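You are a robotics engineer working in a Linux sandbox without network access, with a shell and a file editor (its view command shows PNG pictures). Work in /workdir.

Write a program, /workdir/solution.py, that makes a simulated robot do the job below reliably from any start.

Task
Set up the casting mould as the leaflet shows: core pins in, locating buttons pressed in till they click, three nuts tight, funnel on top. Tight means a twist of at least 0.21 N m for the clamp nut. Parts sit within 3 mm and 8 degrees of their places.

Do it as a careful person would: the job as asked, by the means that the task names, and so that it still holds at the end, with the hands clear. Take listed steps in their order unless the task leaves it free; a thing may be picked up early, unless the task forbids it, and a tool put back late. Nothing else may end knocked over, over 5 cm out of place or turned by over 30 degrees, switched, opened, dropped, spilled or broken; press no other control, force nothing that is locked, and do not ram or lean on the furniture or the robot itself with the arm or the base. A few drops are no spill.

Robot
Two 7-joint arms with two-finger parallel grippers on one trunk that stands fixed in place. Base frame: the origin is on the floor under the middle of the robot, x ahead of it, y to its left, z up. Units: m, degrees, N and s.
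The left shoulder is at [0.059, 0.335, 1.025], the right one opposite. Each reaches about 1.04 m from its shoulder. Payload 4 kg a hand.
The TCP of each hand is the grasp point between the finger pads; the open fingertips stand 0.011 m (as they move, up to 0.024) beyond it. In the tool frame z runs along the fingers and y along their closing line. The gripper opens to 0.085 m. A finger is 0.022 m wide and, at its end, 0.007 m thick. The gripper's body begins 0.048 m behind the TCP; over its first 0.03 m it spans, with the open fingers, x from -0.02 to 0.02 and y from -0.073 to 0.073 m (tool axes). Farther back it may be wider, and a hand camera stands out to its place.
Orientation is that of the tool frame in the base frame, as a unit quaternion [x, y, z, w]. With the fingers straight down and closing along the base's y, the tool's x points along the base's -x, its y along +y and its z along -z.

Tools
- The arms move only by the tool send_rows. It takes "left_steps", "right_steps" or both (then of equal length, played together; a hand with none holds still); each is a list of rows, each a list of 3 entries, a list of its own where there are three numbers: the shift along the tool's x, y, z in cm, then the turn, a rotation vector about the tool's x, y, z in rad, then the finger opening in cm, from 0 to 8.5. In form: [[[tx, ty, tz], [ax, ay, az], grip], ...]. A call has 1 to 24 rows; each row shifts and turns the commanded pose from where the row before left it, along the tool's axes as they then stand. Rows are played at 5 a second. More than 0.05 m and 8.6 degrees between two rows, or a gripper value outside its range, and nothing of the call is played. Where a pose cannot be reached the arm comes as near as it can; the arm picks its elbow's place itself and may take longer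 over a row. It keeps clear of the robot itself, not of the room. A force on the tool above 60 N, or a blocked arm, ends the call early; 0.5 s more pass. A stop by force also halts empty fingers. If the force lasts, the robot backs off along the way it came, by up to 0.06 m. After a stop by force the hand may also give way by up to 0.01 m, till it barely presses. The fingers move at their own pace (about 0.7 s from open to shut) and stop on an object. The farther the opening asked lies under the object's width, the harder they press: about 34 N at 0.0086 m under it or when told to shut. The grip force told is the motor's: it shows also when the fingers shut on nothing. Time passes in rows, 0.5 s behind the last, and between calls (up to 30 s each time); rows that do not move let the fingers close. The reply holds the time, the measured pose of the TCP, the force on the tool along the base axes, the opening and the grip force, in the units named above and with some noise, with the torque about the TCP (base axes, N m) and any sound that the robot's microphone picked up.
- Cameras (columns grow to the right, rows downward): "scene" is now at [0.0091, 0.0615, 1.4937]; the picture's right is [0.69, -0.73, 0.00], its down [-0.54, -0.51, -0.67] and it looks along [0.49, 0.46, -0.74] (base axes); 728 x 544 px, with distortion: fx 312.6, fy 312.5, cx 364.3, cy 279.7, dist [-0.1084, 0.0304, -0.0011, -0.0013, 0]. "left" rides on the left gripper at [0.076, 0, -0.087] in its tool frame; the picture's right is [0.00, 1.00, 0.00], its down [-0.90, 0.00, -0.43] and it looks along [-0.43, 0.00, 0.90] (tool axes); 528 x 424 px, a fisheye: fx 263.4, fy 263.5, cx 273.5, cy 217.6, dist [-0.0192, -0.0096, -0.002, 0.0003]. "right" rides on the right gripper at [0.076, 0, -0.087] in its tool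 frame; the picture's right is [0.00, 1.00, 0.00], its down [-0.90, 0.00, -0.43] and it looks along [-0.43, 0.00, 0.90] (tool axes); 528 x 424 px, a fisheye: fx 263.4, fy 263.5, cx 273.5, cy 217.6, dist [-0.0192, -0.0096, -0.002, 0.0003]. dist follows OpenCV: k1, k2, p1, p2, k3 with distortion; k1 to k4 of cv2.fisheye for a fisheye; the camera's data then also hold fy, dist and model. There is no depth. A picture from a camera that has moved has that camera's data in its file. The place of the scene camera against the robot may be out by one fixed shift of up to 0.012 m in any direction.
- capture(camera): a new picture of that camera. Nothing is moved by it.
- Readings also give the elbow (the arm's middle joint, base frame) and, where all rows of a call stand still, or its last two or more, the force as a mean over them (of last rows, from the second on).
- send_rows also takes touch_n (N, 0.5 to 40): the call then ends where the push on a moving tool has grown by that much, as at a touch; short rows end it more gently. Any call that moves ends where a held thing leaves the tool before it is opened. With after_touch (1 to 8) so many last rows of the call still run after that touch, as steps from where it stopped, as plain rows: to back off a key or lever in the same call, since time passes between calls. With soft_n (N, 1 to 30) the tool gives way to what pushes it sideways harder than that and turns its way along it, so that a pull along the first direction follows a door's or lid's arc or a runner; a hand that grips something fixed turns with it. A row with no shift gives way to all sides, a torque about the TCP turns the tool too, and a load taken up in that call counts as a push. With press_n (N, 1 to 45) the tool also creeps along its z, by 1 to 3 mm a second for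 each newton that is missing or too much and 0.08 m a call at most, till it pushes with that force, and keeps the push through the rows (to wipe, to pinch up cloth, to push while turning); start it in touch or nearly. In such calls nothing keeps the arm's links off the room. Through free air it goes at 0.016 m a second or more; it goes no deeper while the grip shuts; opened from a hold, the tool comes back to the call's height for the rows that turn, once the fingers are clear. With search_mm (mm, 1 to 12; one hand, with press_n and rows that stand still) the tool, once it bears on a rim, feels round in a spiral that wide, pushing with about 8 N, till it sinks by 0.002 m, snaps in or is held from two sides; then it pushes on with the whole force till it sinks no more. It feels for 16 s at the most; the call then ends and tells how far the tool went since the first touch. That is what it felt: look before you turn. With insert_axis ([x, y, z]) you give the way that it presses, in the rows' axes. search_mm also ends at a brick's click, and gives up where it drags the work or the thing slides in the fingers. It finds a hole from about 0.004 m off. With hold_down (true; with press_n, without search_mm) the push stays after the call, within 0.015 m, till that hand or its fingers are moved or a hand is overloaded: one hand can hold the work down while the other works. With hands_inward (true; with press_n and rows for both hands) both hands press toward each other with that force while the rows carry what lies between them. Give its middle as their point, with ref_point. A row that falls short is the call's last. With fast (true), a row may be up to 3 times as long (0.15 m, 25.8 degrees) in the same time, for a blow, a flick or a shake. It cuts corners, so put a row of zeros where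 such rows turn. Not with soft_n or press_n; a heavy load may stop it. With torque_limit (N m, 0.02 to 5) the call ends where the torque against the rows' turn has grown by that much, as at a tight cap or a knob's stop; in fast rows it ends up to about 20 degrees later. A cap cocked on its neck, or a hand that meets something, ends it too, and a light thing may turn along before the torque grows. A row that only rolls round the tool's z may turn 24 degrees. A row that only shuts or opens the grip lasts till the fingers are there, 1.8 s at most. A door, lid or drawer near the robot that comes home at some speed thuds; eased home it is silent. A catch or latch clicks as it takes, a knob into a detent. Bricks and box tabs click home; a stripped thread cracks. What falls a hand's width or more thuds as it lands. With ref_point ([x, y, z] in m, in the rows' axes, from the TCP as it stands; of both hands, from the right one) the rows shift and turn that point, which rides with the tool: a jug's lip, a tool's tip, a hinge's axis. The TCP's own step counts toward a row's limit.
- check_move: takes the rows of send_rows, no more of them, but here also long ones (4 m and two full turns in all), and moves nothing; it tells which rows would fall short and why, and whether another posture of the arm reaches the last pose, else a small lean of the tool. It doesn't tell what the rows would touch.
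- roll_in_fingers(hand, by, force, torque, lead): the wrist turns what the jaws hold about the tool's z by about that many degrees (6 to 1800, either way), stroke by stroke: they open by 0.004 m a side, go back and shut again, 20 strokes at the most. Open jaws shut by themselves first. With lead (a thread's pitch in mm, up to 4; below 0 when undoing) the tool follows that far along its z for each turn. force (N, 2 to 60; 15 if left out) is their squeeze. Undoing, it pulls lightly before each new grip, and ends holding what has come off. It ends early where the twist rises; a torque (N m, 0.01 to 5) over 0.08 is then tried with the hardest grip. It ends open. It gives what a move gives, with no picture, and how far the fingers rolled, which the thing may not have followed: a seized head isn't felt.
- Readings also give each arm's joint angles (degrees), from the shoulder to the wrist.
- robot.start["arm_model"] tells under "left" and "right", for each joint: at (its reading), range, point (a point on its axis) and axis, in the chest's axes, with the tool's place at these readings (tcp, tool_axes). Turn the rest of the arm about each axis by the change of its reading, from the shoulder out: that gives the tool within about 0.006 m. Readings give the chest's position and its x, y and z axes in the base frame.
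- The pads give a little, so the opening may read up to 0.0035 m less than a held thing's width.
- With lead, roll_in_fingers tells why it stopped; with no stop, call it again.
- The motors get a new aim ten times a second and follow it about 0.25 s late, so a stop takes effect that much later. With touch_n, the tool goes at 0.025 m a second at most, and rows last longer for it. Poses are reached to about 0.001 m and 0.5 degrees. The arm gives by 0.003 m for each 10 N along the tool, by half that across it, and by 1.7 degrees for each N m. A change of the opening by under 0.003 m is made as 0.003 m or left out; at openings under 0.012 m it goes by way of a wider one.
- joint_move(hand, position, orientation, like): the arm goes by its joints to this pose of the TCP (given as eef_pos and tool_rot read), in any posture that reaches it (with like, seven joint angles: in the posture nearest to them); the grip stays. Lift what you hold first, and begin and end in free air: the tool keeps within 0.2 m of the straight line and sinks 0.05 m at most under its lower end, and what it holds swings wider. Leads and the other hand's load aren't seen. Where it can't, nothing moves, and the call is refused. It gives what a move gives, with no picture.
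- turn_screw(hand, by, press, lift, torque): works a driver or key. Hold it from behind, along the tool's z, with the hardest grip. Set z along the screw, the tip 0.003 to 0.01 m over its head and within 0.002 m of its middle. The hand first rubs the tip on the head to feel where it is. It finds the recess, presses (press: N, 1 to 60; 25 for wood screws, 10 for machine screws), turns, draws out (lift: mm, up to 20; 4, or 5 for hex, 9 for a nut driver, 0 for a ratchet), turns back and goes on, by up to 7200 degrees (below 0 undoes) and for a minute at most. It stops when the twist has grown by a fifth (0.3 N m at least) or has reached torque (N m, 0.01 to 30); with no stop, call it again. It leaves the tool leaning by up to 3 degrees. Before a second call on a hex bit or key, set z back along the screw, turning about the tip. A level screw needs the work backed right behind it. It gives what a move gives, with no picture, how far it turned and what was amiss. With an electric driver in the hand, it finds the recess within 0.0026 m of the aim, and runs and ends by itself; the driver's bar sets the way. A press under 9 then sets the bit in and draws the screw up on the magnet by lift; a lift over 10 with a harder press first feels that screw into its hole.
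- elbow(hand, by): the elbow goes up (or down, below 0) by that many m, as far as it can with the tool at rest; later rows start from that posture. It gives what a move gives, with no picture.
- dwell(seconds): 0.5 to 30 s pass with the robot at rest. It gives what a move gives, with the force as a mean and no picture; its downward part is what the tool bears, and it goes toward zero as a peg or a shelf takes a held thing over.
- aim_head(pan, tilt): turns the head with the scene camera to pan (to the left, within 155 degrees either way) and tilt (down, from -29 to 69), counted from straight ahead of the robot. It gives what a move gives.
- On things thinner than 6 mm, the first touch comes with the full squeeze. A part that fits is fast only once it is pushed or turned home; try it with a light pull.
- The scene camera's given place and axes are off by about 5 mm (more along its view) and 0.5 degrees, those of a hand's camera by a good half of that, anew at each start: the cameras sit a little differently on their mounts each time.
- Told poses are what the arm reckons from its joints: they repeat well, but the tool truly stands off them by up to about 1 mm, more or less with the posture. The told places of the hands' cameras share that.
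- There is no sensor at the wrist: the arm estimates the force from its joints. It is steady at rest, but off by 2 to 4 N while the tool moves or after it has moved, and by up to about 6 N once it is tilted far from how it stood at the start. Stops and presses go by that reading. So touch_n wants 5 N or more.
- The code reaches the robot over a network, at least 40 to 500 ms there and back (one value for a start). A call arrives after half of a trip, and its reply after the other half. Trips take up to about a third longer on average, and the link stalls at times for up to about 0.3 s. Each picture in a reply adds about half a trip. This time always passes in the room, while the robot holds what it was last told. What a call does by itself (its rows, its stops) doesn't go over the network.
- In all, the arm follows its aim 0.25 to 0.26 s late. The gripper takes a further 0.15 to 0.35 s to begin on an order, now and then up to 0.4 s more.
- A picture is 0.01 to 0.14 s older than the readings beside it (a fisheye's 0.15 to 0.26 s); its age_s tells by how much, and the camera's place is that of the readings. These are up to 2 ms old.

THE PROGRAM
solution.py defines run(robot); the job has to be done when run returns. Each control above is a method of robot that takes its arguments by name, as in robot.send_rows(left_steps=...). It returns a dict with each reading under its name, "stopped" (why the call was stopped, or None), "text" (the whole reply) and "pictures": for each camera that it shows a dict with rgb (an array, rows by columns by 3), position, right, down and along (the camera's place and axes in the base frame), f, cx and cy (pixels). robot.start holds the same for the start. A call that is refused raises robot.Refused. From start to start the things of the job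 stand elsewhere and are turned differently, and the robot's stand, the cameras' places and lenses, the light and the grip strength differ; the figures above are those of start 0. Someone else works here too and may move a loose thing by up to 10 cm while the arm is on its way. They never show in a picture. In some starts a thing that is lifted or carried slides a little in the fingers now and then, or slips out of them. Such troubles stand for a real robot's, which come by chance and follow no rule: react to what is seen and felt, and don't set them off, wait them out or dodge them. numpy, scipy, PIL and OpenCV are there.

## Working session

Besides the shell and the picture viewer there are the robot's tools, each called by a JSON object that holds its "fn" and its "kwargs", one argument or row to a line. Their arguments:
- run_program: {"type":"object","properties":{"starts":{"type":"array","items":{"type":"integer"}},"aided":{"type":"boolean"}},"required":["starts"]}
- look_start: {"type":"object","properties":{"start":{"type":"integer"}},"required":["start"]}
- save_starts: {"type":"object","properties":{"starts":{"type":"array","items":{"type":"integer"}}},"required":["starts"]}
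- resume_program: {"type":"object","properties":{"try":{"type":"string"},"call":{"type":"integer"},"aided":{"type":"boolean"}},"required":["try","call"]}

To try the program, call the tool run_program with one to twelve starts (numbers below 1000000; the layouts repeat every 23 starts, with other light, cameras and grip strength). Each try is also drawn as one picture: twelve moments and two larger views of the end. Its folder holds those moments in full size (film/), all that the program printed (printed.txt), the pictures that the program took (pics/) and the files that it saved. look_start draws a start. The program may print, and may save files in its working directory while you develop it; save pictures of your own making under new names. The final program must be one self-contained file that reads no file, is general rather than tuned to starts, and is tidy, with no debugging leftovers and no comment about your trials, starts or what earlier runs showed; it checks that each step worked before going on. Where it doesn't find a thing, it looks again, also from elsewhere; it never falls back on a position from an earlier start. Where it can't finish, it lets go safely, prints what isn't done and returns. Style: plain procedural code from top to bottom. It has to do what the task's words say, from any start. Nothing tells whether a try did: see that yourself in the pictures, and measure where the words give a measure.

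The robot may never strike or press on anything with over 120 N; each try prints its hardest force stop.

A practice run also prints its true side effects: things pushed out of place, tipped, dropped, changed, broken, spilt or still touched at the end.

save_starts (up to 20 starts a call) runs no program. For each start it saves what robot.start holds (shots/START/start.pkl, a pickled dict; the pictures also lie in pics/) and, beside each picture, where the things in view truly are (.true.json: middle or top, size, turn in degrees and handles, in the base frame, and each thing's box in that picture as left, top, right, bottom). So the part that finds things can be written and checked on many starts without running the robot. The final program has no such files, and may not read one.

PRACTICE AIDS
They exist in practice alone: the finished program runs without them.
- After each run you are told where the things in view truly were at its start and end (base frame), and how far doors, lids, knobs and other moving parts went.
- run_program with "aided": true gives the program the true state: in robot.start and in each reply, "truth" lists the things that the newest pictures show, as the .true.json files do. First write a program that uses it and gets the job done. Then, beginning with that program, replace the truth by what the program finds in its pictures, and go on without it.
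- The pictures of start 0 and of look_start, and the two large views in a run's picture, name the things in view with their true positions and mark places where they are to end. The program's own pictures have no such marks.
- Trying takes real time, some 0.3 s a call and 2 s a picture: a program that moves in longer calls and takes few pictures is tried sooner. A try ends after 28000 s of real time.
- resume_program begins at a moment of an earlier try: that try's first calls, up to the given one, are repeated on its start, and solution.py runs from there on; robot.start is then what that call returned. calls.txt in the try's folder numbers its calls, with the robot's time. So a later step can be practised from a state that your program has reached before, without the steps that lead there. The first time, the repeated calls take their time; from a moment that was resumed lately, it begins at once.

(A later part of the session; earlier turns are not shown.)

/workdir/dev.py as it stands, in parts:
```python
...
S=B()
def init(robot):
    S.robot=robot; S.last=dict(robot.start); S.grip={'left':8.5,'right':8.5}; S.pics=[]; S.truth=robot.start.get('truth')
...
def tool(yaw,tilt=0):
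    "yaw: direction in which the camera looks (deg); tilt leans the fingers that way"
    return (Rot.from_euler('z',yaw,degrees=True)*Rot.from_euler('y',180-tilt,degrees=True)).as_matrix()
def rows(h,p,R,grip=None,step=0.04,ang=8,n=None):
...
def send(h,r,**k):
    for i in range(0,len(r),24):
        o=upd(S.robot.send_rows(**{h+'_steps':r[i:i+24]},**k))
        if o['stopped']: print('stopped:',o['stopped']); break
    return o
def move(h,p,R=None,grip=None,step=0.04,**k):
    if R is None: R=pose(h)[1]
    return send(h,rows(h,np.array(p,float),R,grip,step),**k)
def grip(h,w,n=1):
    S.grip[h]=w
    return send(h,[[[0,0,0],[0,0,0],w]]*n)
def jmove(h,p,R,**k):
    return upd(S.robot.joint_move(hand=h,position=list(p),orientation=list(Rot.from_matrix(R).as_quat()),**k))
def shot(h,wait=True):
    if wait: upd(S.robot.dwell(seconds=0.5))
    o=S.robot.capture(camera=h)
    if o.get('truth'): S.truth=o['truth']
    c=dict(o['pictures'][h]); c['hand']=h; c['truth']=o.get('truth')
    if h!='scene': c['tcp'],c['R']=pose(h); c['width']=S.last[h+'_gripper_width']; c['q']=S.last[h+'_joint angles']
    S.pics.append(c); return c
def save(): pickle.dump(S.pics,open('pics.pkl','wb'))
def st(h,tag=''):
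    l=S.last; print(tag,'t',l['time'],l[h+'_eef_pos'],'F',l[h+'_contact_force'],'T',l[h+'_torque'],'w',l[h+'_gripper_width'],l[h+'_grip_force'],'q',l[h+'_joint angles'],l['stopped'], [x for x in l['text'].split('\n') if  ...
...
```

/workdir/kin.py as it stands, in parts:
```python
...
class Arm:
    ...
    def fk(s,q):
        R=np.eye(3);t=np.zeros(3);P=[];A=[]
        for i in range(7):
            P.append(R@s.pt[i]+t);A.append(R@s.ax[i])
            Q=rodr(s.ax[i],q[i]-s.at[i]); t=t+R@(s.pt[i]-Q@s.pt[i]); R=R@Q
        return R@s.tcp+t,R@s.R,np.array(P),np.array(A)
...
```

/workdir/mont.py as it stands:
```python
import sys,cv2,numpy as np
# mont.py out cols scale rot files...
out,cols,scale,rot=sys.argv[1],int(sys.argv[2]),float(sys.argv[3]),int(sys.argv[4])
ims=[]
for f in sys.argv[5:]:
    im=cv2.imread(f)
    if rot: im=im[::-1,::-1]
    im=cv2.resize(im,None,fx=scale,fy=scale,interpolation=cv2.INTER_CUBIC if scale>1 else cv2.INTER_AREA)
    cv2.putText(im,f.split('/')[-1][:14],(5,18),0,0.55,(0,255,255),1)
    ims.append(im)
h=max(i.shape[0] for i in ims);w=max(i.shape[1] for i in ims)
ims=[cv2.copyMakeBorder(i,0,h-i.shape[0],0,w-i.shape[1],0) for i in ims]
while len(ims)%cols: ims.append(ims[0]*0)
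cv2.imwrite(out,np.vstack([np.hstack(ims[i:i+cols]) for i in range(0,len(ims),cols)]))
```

{"fn": "run_program", "kwargs": {
  "starts": [0]
}}

```text
start 0: the program ran to its end; ended at 82 s after 60 calls; force stops 0; side effects: none; picture: runs/007_start0/film.png
truly, at the start (base frame, m): mould table middle [0.535, 0.39, 0.907], turned -90.0 degrees; lower mould half middle [0.435, 0.56, 0.878], turned -70.0 degrees; core pin middle [0.491, 0.682, 0.882], turned 27.0 degrees; core pin middle [0.343, 0.394, 0.882], turned 158.0 degrees; core pin middle [0.567, 0.273, 0.882], turned -144.0 degrees; upper mould half middle [0.613, 0.57, 0.878], turned -105.0 degrees; clamp plate middle [0.402, 0.736, 0.874], turned -86.0 degrees; pouring funnel middle [0.687, 0.324, 0.893], turned -88.0 degrees; locating button middle [0.442, 0.337, 0.877], turned -152.0 degrees; locating button middle [0.356, 0.28, 0.877], turned -23.0 degrees; locating button middle [0.626, 0.235, 0.877], turned 142.0 degrees; clamp nut middle [0.774, 0.33, 0.877], turned -98.0 degrees; clamp nut middle [0.762, 0.266, 0.877], turned -150.0 degrees; clamp nut middle [0.475, 0.272, 0.877], turned -137.0 degrees; fan setting middle [0.581, -0.1, 0.807], turned -90.0 degrees
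truly, at the end (base frame, m): mould table middle [0.535, 0.39, 0.907], turned -90.0 degrees; lower mould half middle [0.456, 0.583, 0.878], turned -71.0 degrees; core pin middle [0.491, 0.682, 0.882], turned 27.0 degrees; core pin middle [0.343, 0.394, 0.882], turned 158.0 degrees; core pin middle [0.567, 0.273, 0.882], turned -144.0 degrees; upper mould half middle [0.613, 0.57, 0.878], turned -105.0 degrees; clamp plate middle [0.402, 0.736, 0.874], turned -86.0 degrees; pouring funnel middle [0.687, 0.324, 0.893], turned -88.0 degrees; locating button middle [0.442, 0.337, 0.877], turned -152.0 degrees; locating button middle [0.356, 0.28, 0.877], turned -23.0 degrees; locating button middle [0.626, 0.235, 0.877], turned 142.0 degrees; clamp nut middle [0.762, 0.266, 0.877], turned -150.0 degrees; clamp nut middle [0.475, 0.272, 0.877], turned -137.0 degrees; top drawer middle [0.543, 0.53, 0.738], slid to 0.0 (shut 0.0, open 0.445); leaflet middle [0.801, 0.6, 1.003], turned -90.0 degrees; second drawer middle [0.543, 0.53, 0.592], slid to 0.0 (shut 0.0, open 0.445)
truly, parts that move: top drawer slides from 0 (shut) to 445 (open) mm: 0 at the start, 0 to 0 on the way, 0 at the end; second drawer slides from 0 (shut) to 445 (open) mm: 0 at the start, 0 to 0 on the way, 0 at the end
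 t 4.7 [0.3763, 0.3945, 1.0192] F [-1.2, -0.7, -0.2] T [-0.16, -0.05, 0.05] w 0.0853 0.1 q [1.5, -22.0, 21.8, 144.8, -26.7, 15.7, -134.8] None []
[ 0.0017 -0.0005 -0.0892]
 t 14.5 [0.3838, 0.3298, 1.0214] F [-1.9, 0.2, -0.4] T [-0.17, -0.12, 0.16] w 0.0853 0.1 q [-114.3, -38.6, -39.9, 145.0, -70.8, 84.4, -66.3] None []
[ 0.0044 -0.0635 -0.1014]
 t 19.2 [0.3848, 0.3298, 1.0196] F [-1.8, -0.4, -0.6] T [-0.23, -0.12, 0.25] w 0.0853 0.0 q [-112.7, -38.8, -39.9, 145.0, -71.2, 82.7, -68.3] None []
[-0.0151 -0.0176 -0.0796]
 t 25.7 [0.4849, 0.3014, 1.016] F [-1.6, -0.5, 0.7] T [-0.24, 0.04, 0.11] w 0.0853 0.0 q [-115.8, -96.2, -32.5, 121.3, -77.4, 93.7, -163.1] None []
[ 0.0126 -0.0026 -0.046 ]
 t 32.8 [0.7065, 0.3168, 0.9647] F [-0.5, 1.6, 0.6] T [-0.36, 0.19, -0.05] w 0.0853 0.1 q [-149.5, -82.3, -66.9, 100.1, -125.4, 107.3, -103.2] None []
[-0.0007  0.0004  0.0003]
 t 39.6 [0.454, 0.5672, 0.9395] F [-0.9, 0.0, 0.5] T [-0.23, 0.08, 0.16] w 0.0853 0.0 q [-166.2, -62.3, -72.1, 131.9, -97.1, 92.5, -77.8] None []
[-0.0002 -0.0004  0.0005]
 t 45.9 [0.4821, 0.5772, 0.909] F [-0.8, -0.9, 0.6] T [0.23, -0.02, 0.25] w 0.0853 0.1 q [-172.2, -63.1, -87.8, 88.4, -63.3, 92.7, -118.4] None []
[-0.0001 -0.0001  0.001 ]
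 t 52.5 [0.6129, 0.5702, 0.9299] F [-1.4, 0.4, -1.2] T [-0.05, -0.24, 0.0] w 0.0853 0.1 q [-162.9, -62.0, -88.3, 98.1, -89.0, 74.1, -114.8] None []
[ 0.0001 -0.0002  0.0001]
 t 59.0 [0.5349, 0.3902, 0.9891] F [-1.7, -0.3, -0.8] T [-0.07, -0.14, 0.35] w 0.0853 0.0 q [-131.6, -36.2, -85.3, 129.6, -94.9, 57.1, -80.9] None []
[ 0.0001 -0.0002  0.0009]
 t 65.4 [0.4009, 0.2597, 0.91] F [-1.8, 0.3, 1.1] T [0.1, -0.21, 0.04] w 0.0853 0.1 q [-116.5, -44.9, -90.6, 114.5, -47.5, 72.6, -113.1] None []
[0.0011 0.0008 0.    ]
 t 73.0 [0.4041, 0.6634, 1.0195] F [-0.7, -1.7, 0.5] T [0.09, 0.0, 0.12] w 0.0853 0.0 q [-175.7, -37.4, -86.5, 105.0, -63.4, 73.7, -97.7] None []
[-0.0021  0.0726 -0.0895]
 t 79.7 [0.4401, 0.3898, 0.9697] F [-0.7, 1.5, -0.1] T [-0.3, 0.0, 0.26] w 0.0853 0.1 q [-139.0, -39.7, -93.1, 102.1, -40.3, 78.7, -125.6] None []
[-0.0001  0.0002  0.0003]
```

```bash
cd /workdir; ls runs/007_start0; f=($(ls runs/007_start0/pics/*left.png)); python3 mont.py v/a.png 3 1.2 1 ${f[@]:5:8}
```

```text
calls.txt
film
film.png
pics
pics.pkl
printed.txt
solution.py
```

View /workdir/v/a.png

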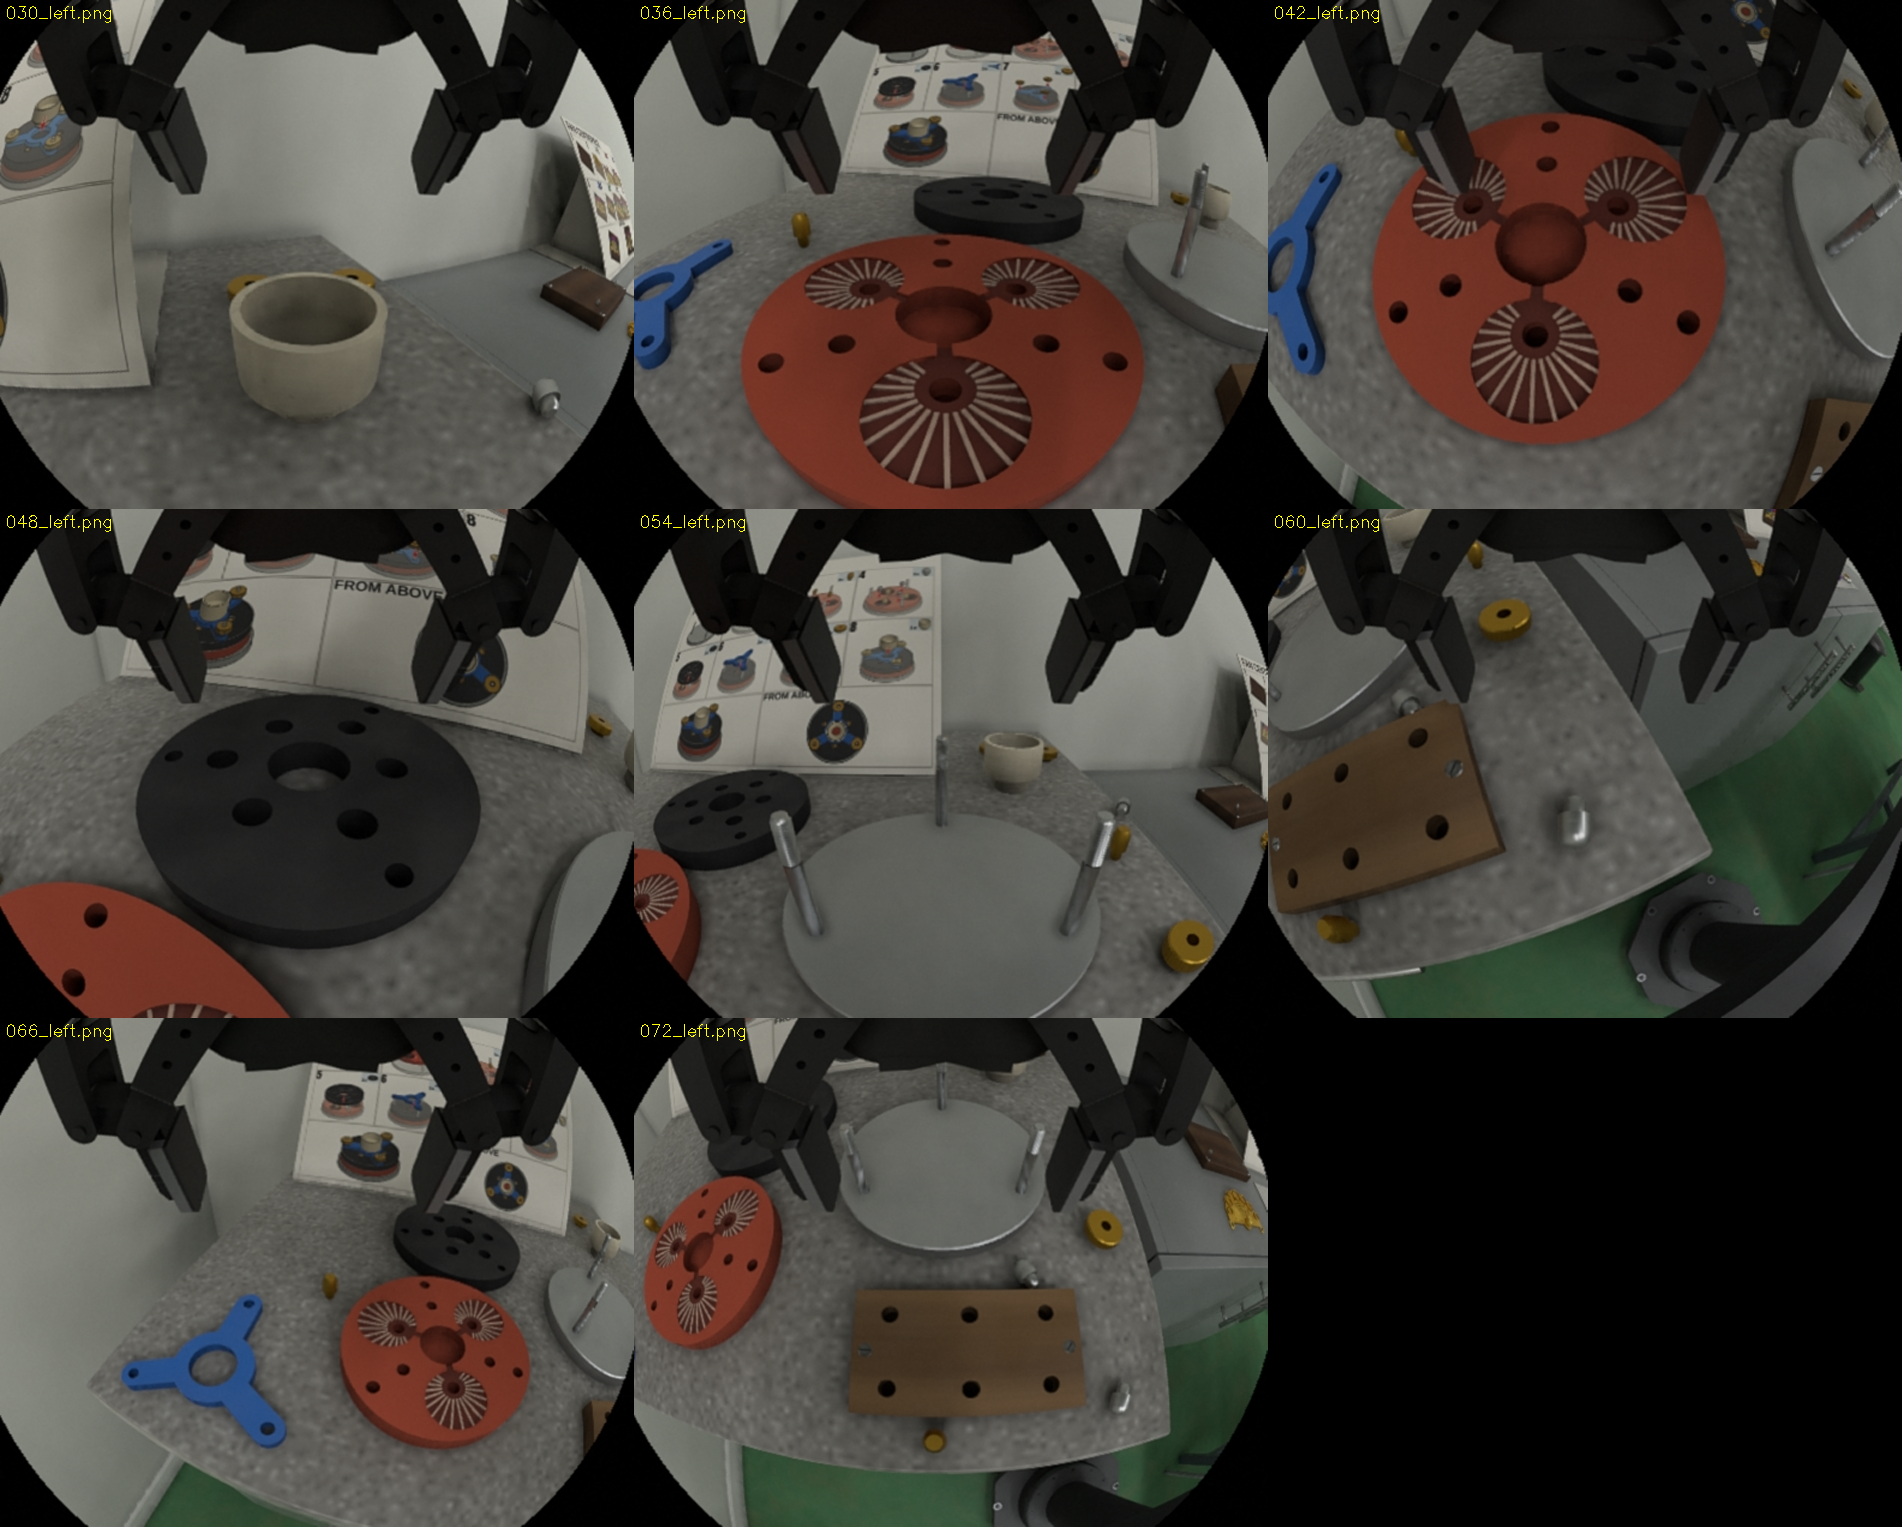

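```bash
cd /workdir; cat > geo.py <<'E'
import numpy as np, cv2, pickle
from scipy.spatial.transform import Rotation as Rot
def camR(c): return np.array([c['right'],c['down'],c['along']]).T
def proj(c,P):
    P=np.asarray(P,float); X=(P-c['position'])@camR(c)
    r=np.hypot(X[...,0],X[...,1])+1e-12; th=np.arctan2(r,X[...,2]); k=c['dist']
    if c['model']=='fisheye':
        d=th*(1+k[0]*th**2+k[1]*th**4+k[2]*th**6+k[3]*th**8)/r
        return np.stack([c['f']*X[...,0]*d+c['cx'],c['fy']*X[...,1]*d+c['cy']],-1)
    x=X[...,0]/X[...,2];y=X[...,1]/X[...,2];r2=x*x+y*y;g=1+k[0]*r2+k[1]*r2**2+k[4]*r2**3
    return np.stack([c['f']*(x*g+2*k[2]*x*y+k[3]*(r2+2*x*x))+c['cx'],c['fy']*(y*g+k[2]*(r2+2*y*y)+2*k[3]*x*y)+c['cy']],-1)
def plane(c,o,ex,ey,half,res):
    g=np.arange(-half,half,res); P=np.array(o)+g[None,:,None]*ex+g[:,None,None]*ey
    uv=proj(c,P).astype(np.float32); return cv2.remap(np.ascontiguousarray(c['rgb']),uv[...,0],uv[...,1],cv2.INTER_CUBIC)
def closeup(c,p,half=0.02,n=400):
    "upright view square to the line of sight, with a 5 mm scale"
    d=np.array(p)-c['position']; d/=np.linalg.norm(d); ex=np.cross(d,[0,0,1]); ex/=np.linalg.norm(ex); ey=np.cross(d,ex)
    im=plane(c,p,ex,ey,half,2*half/n)[:n,:n,::-1].copy()
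    for k in np.arange(0,2*half,0.005):
        x=int(k/(2*half)*n); cv2.line(im,(x,0),(x,8),(0,255,255)); cv2.line(im,(0,x),(8,x),(0,255,255))
    cv2.putText(im,'el %.0f'%np.degrees(np.arcsin(-d[2])),(12,n-8),0,0.5,(0,255,255))
    return im
def grid(ims,cols):
    ims=list(ims)
    while len(ims)%cols: ims.append(ims[0]*0)
    return np.vstack([np.hstack(ims[i:i+cols]) for i in range(0,len(ims),cols)])
E
python3 - <<'E'
from geo import *
P=pickle.load(open('runs/007_start0/pics.pkl','rb'))
L=[(5,[0.491,0.682,0.882],.02),(8,[0.567,0.273,0.882],.02),(11,[0.343,0.394,0.882],.02),(9,[0.343,0.394,0.882],.02),
(9,[0.356,0.28,0.877],.02),(4,[0.626,0.235,0.877],.02),(11,[0.442,0.337,0.877],.02),(11,[0.356,0.28,0.877],.02),
(9,[0.475,0.272,0.877],.02),(8,[0.687,0.324,0.893],.04),(8,[0.503,0.445,0.915],.04),(5,[0.503,0.445,0.915],.04)]
cv2.imwrite('v/a.png',np.clip(grid([closeup(P[i],p,h) for i,p,h in L],4)*1.4,0,255))
E
```

```text
[ WARN:0@0.788] global loadsave.cpp:1063 imwrite_ Unsupported depth image for selected encoder is fallbacked to CV_8U.
```

View /workdir/v/a.png

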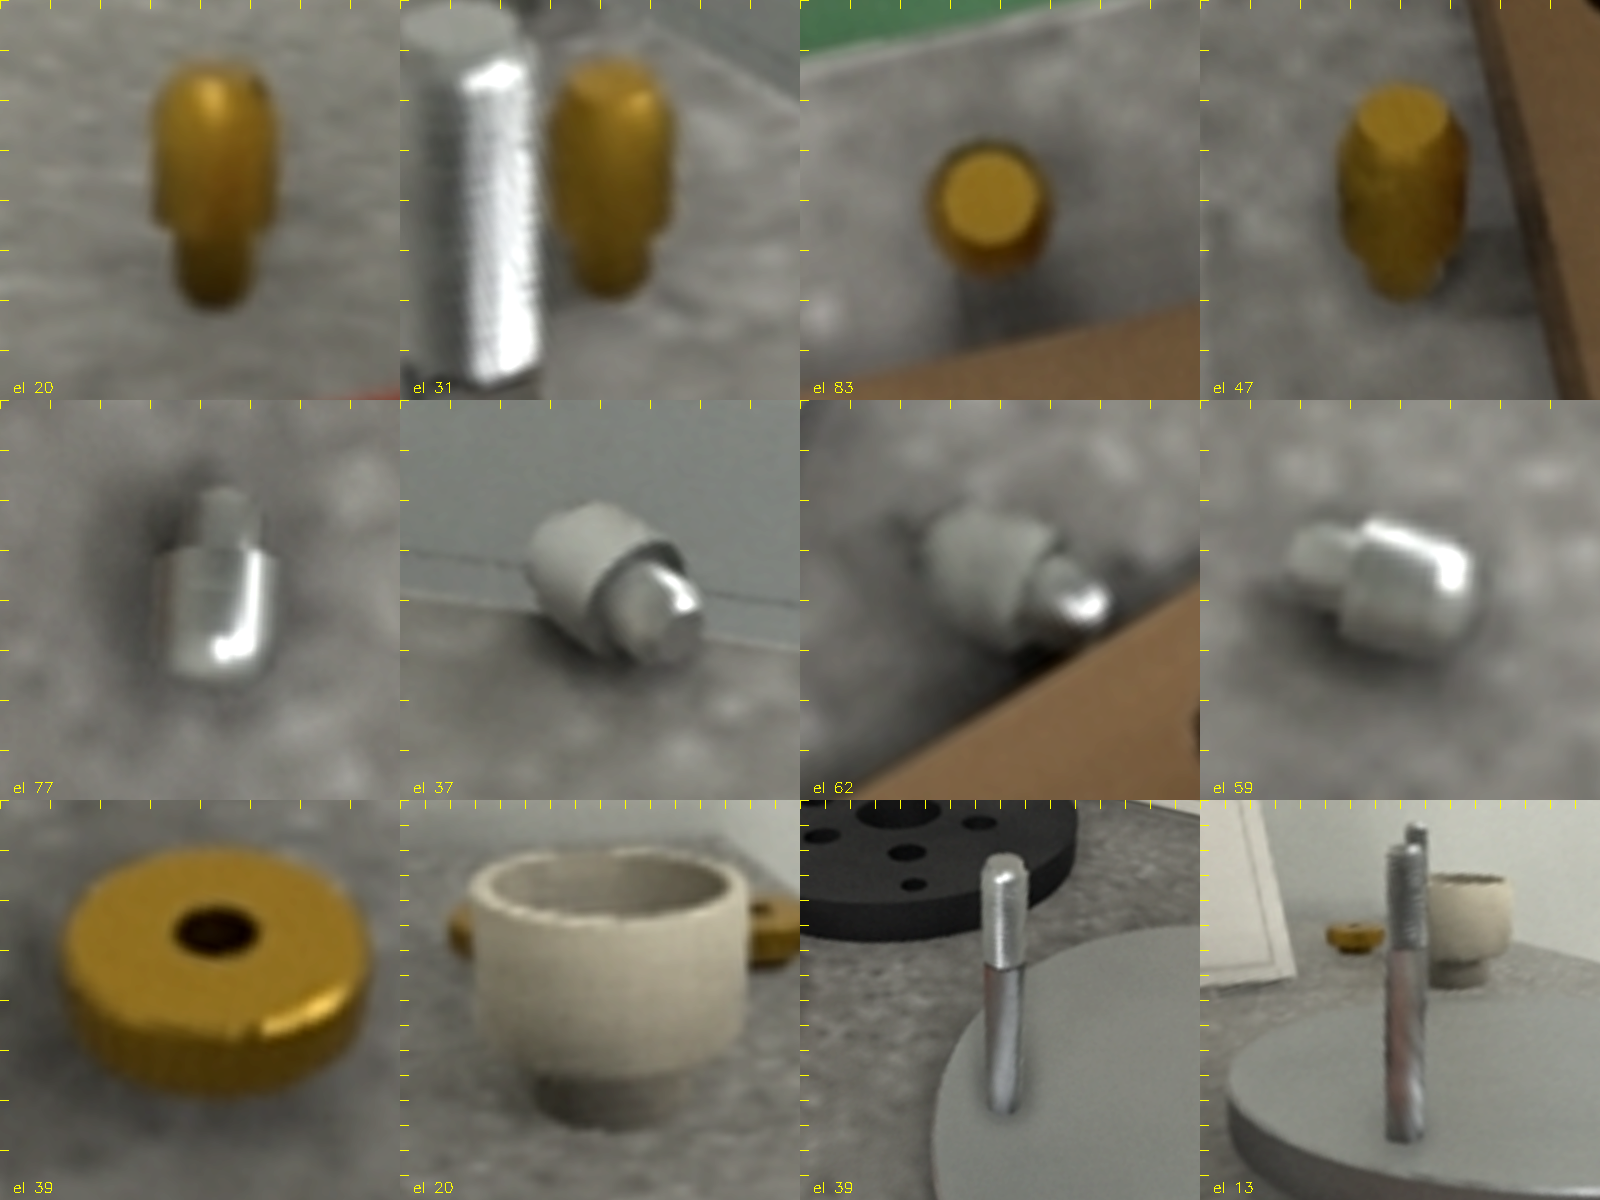

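```bash
cd /workdir; cat > e2.py <<'E'
def run(robot):
    init(robot)
    h='left'
    move('right',[0.36,-0.33,1.25],tool(0)); 
    move(h,[0.45,0.12,1.2],tool(0)); st(h)
    for i in range(3):
        move(h,[0.45,0.12,1.2],tool(0)); st(h)
    for d in (0.0003,0.0003,0.0003,-0.0003,-0.0003,-0.0003):
        send(h,[[[d*100,0,0],[0,0,0],8.5]]); print(S.last['left_eef_pos'],S.last['left_tool_rot'])
    print(robot.check_move(left_steps=rows(h,np.array([0.45,0.12,1.2]),tool(170),n=4)))
    print(robot.check_move(left_steps=rows(h,np.array([0.45,0.12,1.2]),tool(-170),n=4)))
    print(robot.check_move(left_steps=rows(h,np.array([0.95,0.12,1.2]),tool(0),n=4)))
    jmove('right',np.array([0.45,-0.10,1.25]),tool(90,62)); st('right')
    shot('right')
    grip(h,1.3); st(h); shot('right'); shot('left')
    jmove(h,np.array([0.45,0.12,1.2]),tool(-90)); st(h)
    shot('right'); grip(h,8.5); shot('right');grip(h,5.0); shot('right')
    jmove(h,np.array([0.45,0.16,1.2]),tool(90)); st(h); shot('right')
    print(S.last['text'])
    save()
E
cat dev.py e2.py > solution.py
```

```text
(no output)
```

{"fn": "run_program", "kwargs": {
  "starts": [5],
  "aided": true
}}

```text
start 5: the program ran to its end; ended at 70 s after 34 calls; force stops 0; side effects: none; picture: runs/008_start5/film.png
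truly, at the start (base frame, m): mould table middle [0.619, -0.138, 0.907], turned -135.0 degrees; lower mould half middle [0.668, 0.053, 0.878], turned -115.0 degrees; core pin middle [0.424, -0.093, 0.882], turned -6.0 degrees; core pin middle [0.502, 0.01, 0.882], turned -127.0 degrees; core pin middle [0.443, -0.144, 0.882], turned 121.0 degrees; upper mould half middle [0.801, -0.066, 0.878], turned -150.0 degrees; clamp plate middle [0.782, 0.2, 0.874], turned -140.0 degrees; pouring funnel middle [0.663, -0.303, 0.893], turned 127.0 degrees; locating button middle [0.565, -0.059, 0.877], turned 65.0 degrees; locating button middle [0.493, -0.163, 0.877], turned 11.0 degrees; locating button middle [0.4, -0.124, 0.877], turned -61.0 degrees; clamp nut middle [0.57, -0.254, 0.877], turned -167.0 degrees; clamp nut middle [0.739, -0.354, 0.877], turned -170.0 degrees; clamp nut middle [0.694, -0.389, 0.877], turned 22.0 degrees
truly, at the end (base frame, m): mould table middle [0.619, -0.138, 0.907], turned -135.0 degrees; lower mould half middle [0.668, 0.053, 0.878], turned -115.0 degrees; core pin middle [0.424, -0.093, 0.882], turned -6.0 degrees; core pin middle [0.502, 0.01, 0.882], turned -127.0 degrees; core pin middle [0.443, -0.144, 0.882], turned 121.0 degrees; upper mould half middle [0.801, -0.066, 0.878], turned -150.0 degrees; clamp plate middle [0.782, 0.2, 0.874], turned -140.0 degrees; pouring funnel middle [0.663, -0.303, 0.893], turned 127.0 degrees; locating button middle [0.565, -0.059, 0.877], turned 65.0 degrees; locating button middle [0.493, -0.163, 0.877], turned 11.0 degrees; locating button middle [0.4, -0.124, 0.877], turned -61.0 degrees; clamp nut middle [0.57, -0.254, 0.877], turned -167.0 degrees; clamp nut middle [0.739, -0.354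, 0.877], turned -170.0 degrees; clamp nut middle [0.694, -0.389, 0.877], turned 22.0 degrees
ize': [0.137, 0.119, 0.008], 'yaw': -140.0, 'tilt': 0, 'foot_top_z': [0.87, 0.878]}, {'name': 'pouring funnel', 'centre': [0.663, -0.303, 0.893], 'size': [0.054, 0.054, 0.046], 'yaw': 127.0, 'tilt': 0, 'foot_top_z': [0.87, 0.916]}, {'name': 'locating button', 'centre': [0.565, -0.059, 0.877], 'size': [0.013, 0.013, 0.02], 'yaw': 65.0, 'tilt': 90, 'foot_top_z': [0.87, 0.883]}, {'name': 'locating button', 'centre': [0.493, -0.163, 0.877], 'size': [0.013, 0.013, 0.02], 'yaw': 11.0, 'tilt': 90, 'foot_top_z': [0.87, 0.883]}, {'name': 'locating button', 'centre': [0.4, -0.124, 0.877], 'size': [0.013, 0.013, 0.02], 'yaw': -61.0, 'tilt': 90, 'foot_top_z': [0.87, 0.883]}, {'name': 'clamp nut', 'centre': [0.57, -0.254, 0.877], 'size': [0.03, 0.03, 0.014], 'yaw': -167.0, 'tilt': 0, 'foot_top_z': [0.87, 0.884]}, {'name': 'clamp nut', 'centre': [0.739, -0.354, 0.877], 'size': [0.03, 0.03, 0.014], 'yaw': -170.0, 'tilt': 0, 'foot_top_z': [0.87, 0.884]}, {'name': 'clamp nut', 'centre': [0.694, -0.389, 0.877], 'size': [0.03, 0.03, 0.014], 'yaw': 22.0, 'tilt': 0, 'foot_top_z': [0.87, 0.884]}], 'pictures': {}}
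 t 27.0 [0.45, -0.1003, 1.2501] F [-1.9, 0.8, 1.6] T [-0.2, -0.07, -0.34] w 0.0851 0.2 q [-11.4, 11.2, -6.2, 86.4, -60.1, 90.9, -80.9] None []
 t 30.8 [0.4502, 0.1199, 1.1998] F [0.0, -1.5, 1.7] T [0.29, 0.04, -0.09] w 0.0127 0.1 q [25.3, 19.8, -4.9, 54.0, 1.7, 106.3, 150.5] None []
 t 48.8 [0.4503, 0.1196, 1.1997] F [2.0, 0.3, 1.4] T [0.1, 0.25, -0.1] w 0.0127 0.1 q [33.8, 19.4, 9.9, 54.6, -3.4, 106.1, -115.3] None []
 t 67.8 [0.4503, 0.1597, 1.2001] F [2.3, -0.5, 0.9] T [0.14, 0.31, -0.08] w 0.0503 0.1 q [16.6, 17.4, -11.0, 57.6, 3.4, 105.2, 63.8] None []
time: 69.2
left_eef_pos: [0.4503, 0.1597, 1.2001]
left_tool_rot: [0.707, -0.707, 0.0, 0.0]
left_contact_force: [2.3, -0.4, 0.8]
left_mean force: [2.35, -0.39, 0.9]
left_torque: [0.12, 0.32, -0.09]
left_gripper_width: 0.0503
left_grip_force: 0.1
left_joint angles: [16.6, 17.4, -11.0, 57.6, 3.4, 105.2, 63.8]
left_elbow: [0.181, 0.3001, 1.4269]
right_eef_pos: [0.4499, -0.1003, 1.2501]
right_tool_rot: [-0.607, 0.607, 0.362, 0.363]
right_contact_force: [-2.5, 0.2, 1.3]
right_mean force: [-2.52, 0.21, 1.34]
right_torque: [0.02, -0.15, -0.33]
right_gripper_width: 0.0851
right_grip_force: 0.1
right_joint angles: [-11.4, 11.2, -6.2, 86.4, -60.1, 90.9, -80.9]
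right_elbow: [0.138, -0.351, 1.4378]
chest position: [-0.0001, 0.0, 1.0248]
chest axes: [[1.0, 0.0, 0.0], [0.0, 1.0, 0.0], [0.0, 0.0, 1.0]]
head pan, tilt: [-2.3, 42.0]
```

```bash
cd /workdir; sed "s/'truth': \[.*\], 'pictures/'pictures/" runs/008_start5/printed.txt | head -14 | cut -c1-900; cat runs/008_start5/calls.txt | tr '\n' ';'; f=($(ls runs/008_start5/pics/*.png)); python3 mont.py v/a.png 3 1.1 1 $(ls runs/008_start5/pics/*right.png | tail -n +2)
```

```text
 t 3.0 [0.4498, 0.1205, 1.1998] F [0.6, 1.3, 1.2] T [-0.12, 0.07, -0.12] w 0.0851 0.0 q [25.2, 19.9, -4.9, 53.8, 1.6, 106.5, 150.6] None []
 t 4.0 [0.4499, 0.1193, 1.1998] F [0.1, 0.5, 1.7] T [-0.04, 0.09, -0.12] w 0.0851 0.0 q [25.4, 19.8, -4.9, 53.9, 1.7, 106.3, 150.4] None []
 t 5.1 [0.4501, 0.1203, 1.2006] F [-1.0, 1.0, 0.7] T [0.12, -0.21, -0.15] w 0.0851 0.0 q [25.3, 19.8, -4.9, 53.8, 1.7, 106.5, 150.5] None []
 t 6.1 [0.4501, 0.1201, 1.1998] F [0.0, 0.1, 1.7] T [0.09, 0.04, -0.01] w 0.0851 0.1 q [25.3, 19.8, -4.9, 54.0, 1.7, 106.3, 150.5] None []
[0.45, 0.1201, 1.1999] [0.0, 1.0, 0.0, 0.0]
[0.45, 0.1201, 1.1998] [0.0, 1.0, 0.0, 0.0]
[0.45, 0.1201, 1.1999] [0.0, 1.0, 0.0, 0.0]
[0.45, 0.1201, 1.1999] [0.0, 1.0, 0.0, 0.0]
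[0.45, 0.1201, 1.1999] [0.0, 1.0, 0.0, 0.0]
[0.45, 0.1201, 1.1999] [0.0, 1.0, 0.0, 0.0]
{'stopped': None, 'text': 'every row is in reach', 'every row is in reach': '', 'pictures': {}}
{'stopped': None, 'text': 'left hand would fall short: row 2, 3, 4 (row 2: joint 6, 7 at its end (1 is at the shoulder); short by 0.001 m and 30.0 degrees; another posture of the arm reaches the last pose)', 'left hand would fall short': 'row 2, 3, 4 (row 2: joint 6, 7 at its end (1 is at the shoulder); short by 0.001 m and 30.0 degrees; another posture of the arm reaches the last pose)', 'pictures': {}}
{'stopped': None, 'text': 'left hand would fall short: row 1, 2, 3, 4 (row 1: joint 6 at its end (1 is at the shoulder); short by 0.021 m and 1.0 degrees; no clear posture reaches the last pose from here)', 'left hand would fall short': 'row 1, 2, 3, 4 (row 1: joint 6 at its end (1 is at the shoulder); short by 0.021 m and 1.0 degrees; no clear posture reaches the last pose from here)', 'pictures': {}}
 t 27.0 [0.45, -0.1003, 1.2501] F [-1.9, 0.8, 1.6] T [-0.2, -0.07, -0.34] w 0.0851 0.2 q [-11.4, 11.2, -6.2, 86.4, -60.1, 90.9, -80.9] None []
1 1.6 s send_rows;2 3.0 s send_rows;3 4.0 s send_rows;4 5.1 s send_rows;5 6.1 s send_rows;6 7.1 s send_rows;7 8.1 s send_rows;8 9.1 s send_rows;9 10.1 s send_rows;10 11.2 s send_rows;11 12.2 s send_rows;12 12.6 s check_move;13 12.8 s check_move;14 13.2 s check_move;15 27.0 s joint_move;16 28.3 s dwell;17 28.6 s capture;18 30.8 s send_rows;19 32.1 s dwell;20 32.4 s capture;21 33.9 s dwell;22 34.2 s capture;23 48.8 s joint_move;24 50.1 s dwell;25 50.4 s capture;26 52.4 s send_rows;27 53.7 s dwell;28 54.0 s capture;29 56.0 s send_rows;30 57.3 s dwell;31 57.7 s capture;32 67.8 s joint_move;33 69.2 s dwell;34 69.4 s capture;
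```

View /workdir/v/a.png

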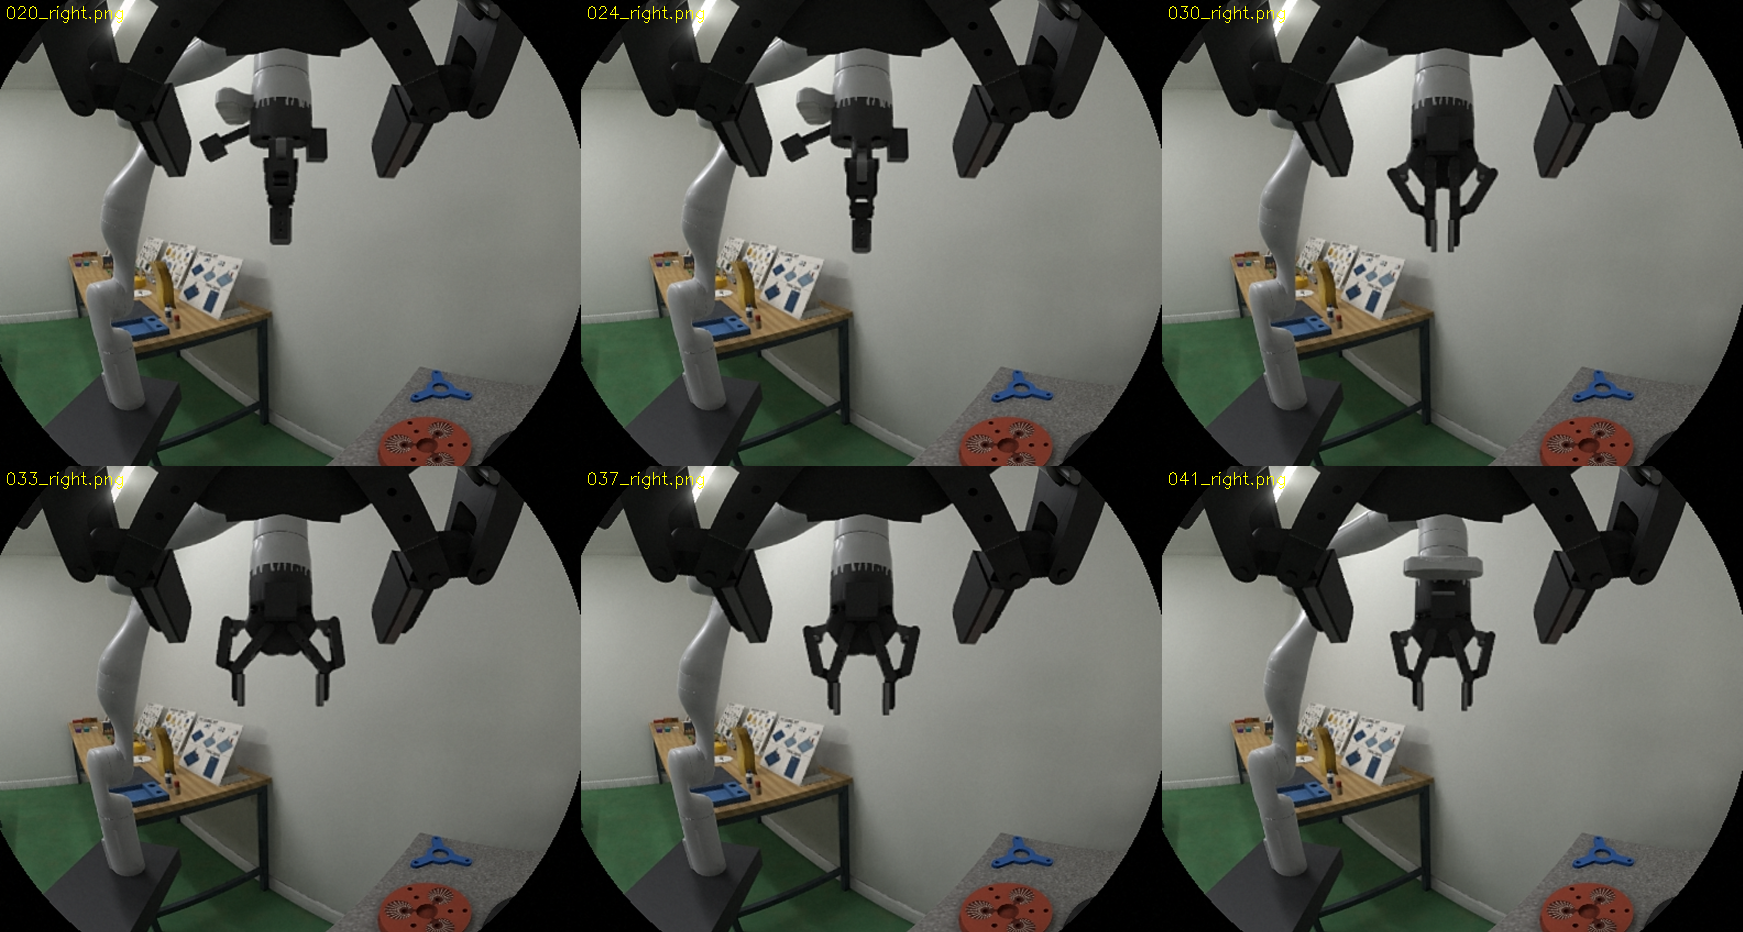

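```bash
cd /workdir; python3 - <<'E'
from geo import *
P=pickle.load(open('runs/008_start5/pics.pkl','rb'))
ims=[]
for i,y in((1,0.12),(3,0.12),(4,0.12),(6,0.16)):
    im=plane(P[i],[0.45,y,1.29],np.array([1,0,0.]),np.array([0,0,-1.]),0.13,0.0005)[:,60:-60,::-1].astype(float)
    im=np.clip(255*(im/255)**0.6,0,255).astype(np.uint8).copy()
    for k in range(-120,121,20):
        x=200+2*k; cv2.line(im,(x,0),(x,520),(0,160,160) if k else (0,0,255),1) if abs(k)<=100 else 0
    for k in range(-40,220,20):
        yy=440-2*k; cv2.line(im,(0,yy),(400,yy),(0,160,160) if k else (0,0,255),1); cv2.putText(im,str(k),(2,yy-2),0,0.4,(0,0,0))
    ims.append(im)
cv2.imwrite('v/a.png',grid(ims,4))
E
```

```text
(no output)
```

View /workdir/v/a.png

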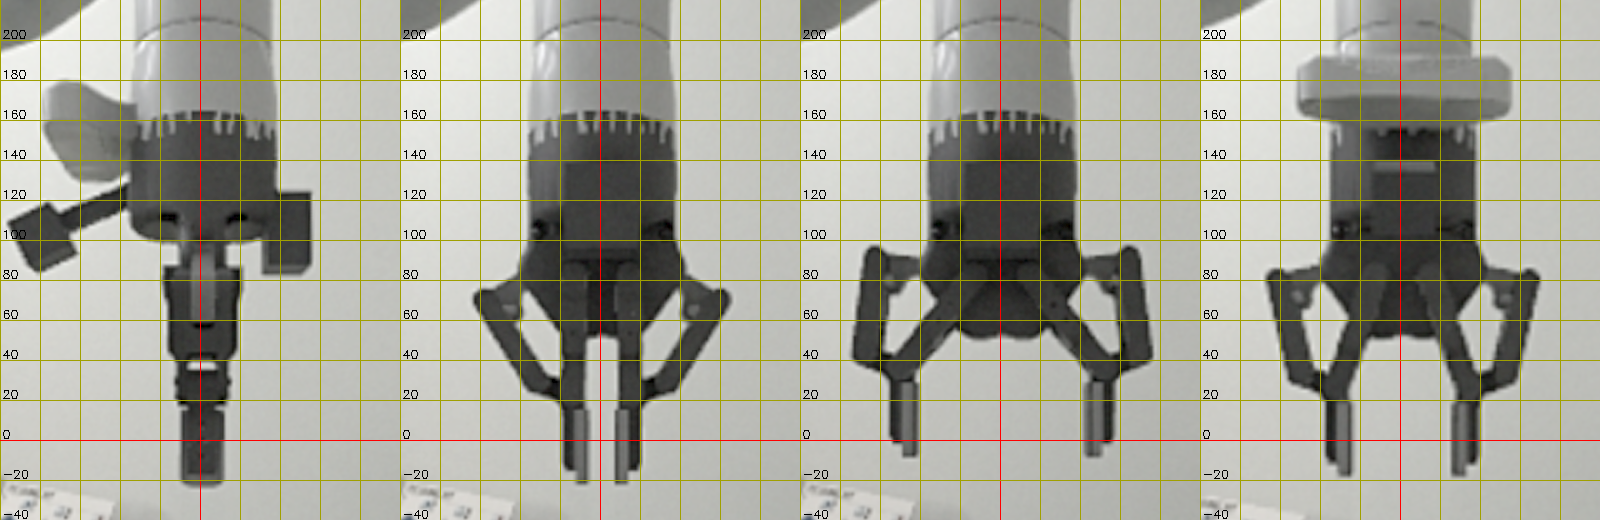

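```bash
cd /workdir; mkdir -p src; cat > src/10_base.py <<'E'
"""Sets up the casting mould in the leaflet's order.

Lengths are in m and angles in degrees. A hand pose is [x, y, z, yaw, tilt]: the hand camera looks along
yaw, the fingers lean that way by tilt, and they always close along a level line.
"""
from types import SimpleNamespace as Record

import cv2
import numpy as np
from scipy.optimize import least_squares
from scipy.spatial.transform import Rotation

HANDS = ("left", "right")
UP = np.array([0.0, 0.0, 1.0])
WIDE = 0.085

W = Record()  # the robot, its latest readings and all that is known of the bench


class Trouble(Exception):
    """A step did not work; the caller looks again and retries."""


# ---------------------------------------------------------------- geometry

def wrap(angle, period=360.0):
    return (angle + period / 2) % period - period / 2


def heading(angle):
    a = np.radians(angle)
    return np.stack([np.cos(a), np.sin(a), np.zeros_like(a)], -1)


def bearing(v):
    return np.degrees(np.arctan2(v[1], v[0]))


def gap(a, b):
    return float(np.hypot(a[0] - b[0], a[1] - b[1]))


def unit(v):
    return v / (np.linalg.norm(v, axis=-1, keepdims=True) + 1e-12)


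def turn_z(angle):
    c, s = np.cos(np.radians(angle)), np.sin(np.radians(angle))
    return np.array([[c, -s, 0], [s, c, 0], [0, 0, 1]])


def turn_y(angle):
    c, s = np.cos(np.radians(angle)), np.sin(np.radians(angle))
    return np.array([[c, 0, s], [0, 1, 0], [-s, 0, c]])


def turn_by(rotvec):
    return cv2.Rodrigues(np.array(rotvec, float))[0]


def tool_axes(pose):
    return turn_z(pose[3]) @ turn_y(180 - pose[4])


def shifted(pose, by):
    return np.r_[pose[:3] + by, pose[3:]]
E
cat > src/20_arm.py <<'E'


# ---------------------------------------------------------------- the arm's reach

def read_arm(hand):
    """Link lengths, shoulder and joint signs from the robot's own model."""
    model = W.robot.start["arm_model"][hand]
    points, axes = np.array(model["point"]), np.array(model["axis"])
    links = [UP, points[3] - points[1], points[5] - points[3], np.array(model["tcp"]) - points[5]]
    return Record(shoulder=np.r_[points[0, :2], points[1, 2]] + W.robot.start["chest position"],
                  lengths=[np.linalg.norm(link) for link in links[1:]],
                  signs=[np.sign(axes[2 * i] @ links[i]) for i in range(4)],
                  opening=WIDE, command=None, camera_fix=None, held=None)


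def posture(hand, pose):
    """Joint angles, elbow and wrist with the elbow up, and how near the arm is to a limit (1 = at it)."""
    arm = W.arms[hand]
    upper, fore, tool = arm.lengths
    axes = tool_axes(pose)
    wrist = pose[:3] - tool * axes[:, 2]
    to_wrist = wrist - arm.shoulder
    span, level, swing = np.linalg.norm(to_wrist), np.hypot(*to_wrist[:2]), bearing(to_wrist)
    bend = np.arccos(np.clip((span ** 2 - upper ** 2 - fore ** 2) / (2 * upper * fore), -1, 1))
    lean = np.arctan2(level, to_wrist[2]) - np.arctan2(fore * np.sin(bend), upper + fore * np.cos(bend))
    lean, bend = np.degrees([lean, bend])
    elbow = arm.shoulder + upper * turn_z(swing) @ turn_y(lean)[:, 2]
    m = turn_y(-lean - bend) @ turn_z(-swing) @ axes
    twist, nod = bearing(m[:, 2]), np.degrees(np.arccos(np.clip(m[2, 2], -1, 1)))
    roll = np.degrees(np.arctan2(-m[2, 1], m[2, 0]))
    s = arm.signs
    joints = np.array([s[0] * swing, lean, 0, bend, s[2] * twist, nod, s[3] * roll])
    strain = max(abs(span - 0.5) / 0.222, abs(nod - 66) / 47, abs(twist) / 115, abs(roll) / 164,
                 abs(swing) / 140, 0.19 / max(level, 0.01))
    return Record(joints=joints, elbow=elbow, wrist=wrist, strain=strain)


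def unwound(hand, pose):
    """The pose with its yaw in the one full turn that the wrist covers without passing its stop."""
    swing = bearing(pose[:3] - W.arms[hand].shoulder)
    roll = posture(hand, pose).joints[6] * W.arms[hand].signs[3]
    middle = swing + 180 - roll
    return np.r_[pose[:3], middle + wrap(pose[3] - middle), pose[4]]
E
cat > t_ik.py <<'E'
import pickle,glob
exec(open('src/10_base.py').read()+open('src/20_arm.py').read())
import kin
d=pickle.load(open('shots/7/start.pkl','rb'))
W.robot=Record(start=d); W.arms={}
for h in HANDS:
    W.arms[h]=read_arm(h); print(W.arms[h]); A=kin.Arm(d,h)
    for pose in ([0.5,0,1.0,40,0],[0.5,0,1.0,-140,20],[0.6,0.1,0.9,100,-50],[0.6,0.1,0.9,-20,30]):
        pose=np.array(pose,float); P=posture(h,pose); x,Q,_,_=A.fk(np.radians(P.joints))
        print(P.joints.round(),round(P.strain,2),(x-pose[:3]).round(3),np.degrees(Rotation.from_matrix(Q.T@tool_axes(pose)).magnitude()).round(1),unwound(h,pose)[3])
E
python3 t_ik.py
```

```text
namespace(shoulder=array([0.0598, 0.3301, 1.0249]), lengths=[np.float64(0.42080390920237426), np.float64(0.3144173182253166), np.float64(0.3095005977377103)], signs=[np.float64(-1.0), np.float64(1.0), np.float64(1.0), np.float64(1.0)], opening=0.085, command=None, camera_fix=None, held=None)
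[ 37.  35.   0.  66.   0.  79. 103.] 0.63 [-0.001 -0.001 -0.   ] 0.0 40.0
[ 27.  41.   0.  59. -18.  88. -65.] 0.64 [-0.001 -0.001 -0.   ] 0.0 220.0
[ -0.  43.   0.  95. -66.  56. 127.] 0.77 [ 0.    -0.001  0.   ] 0.0 100.0
[ 24.  30.   0. 105.   8.  15. 169.] 1.08 [-0.001 -0.001 -0.   ] 0.0 -20.0
namespace(shoulder=array([ 0.0598, -0.3299,  1.0249]), lengths=[np.float64(0.42085144647488143), np.float64(0.3144125951675601), np.float64(0.30950001615508843)], signs=[np.float64(1.0), np.float64(-1.0), np.float64(-1.0), np.float64(-1.0)], opening=0.085, command=None, camera_fix=None, held=None)
[  37.   35.    0.   66.   -0.   79. -177.] 1.08 [-0.001  0.001 -0.   ] 0.0 40.0
[ 37.  54.   0.  32.   1. 114.   3.] 1.02 [-0.001  0.001 -0.   ] 0.0 220.00000000000003
[  53.   85.    0.    0.   43.  125. -117.] 1.5 [-0.06  -0.077 -0.009] 0.0 100.00000000000001
[51. 52.  0. 60. 32. 62. 95.] 0.63 [-0.001  0.001 -0.   ] 0.0 340.0
```

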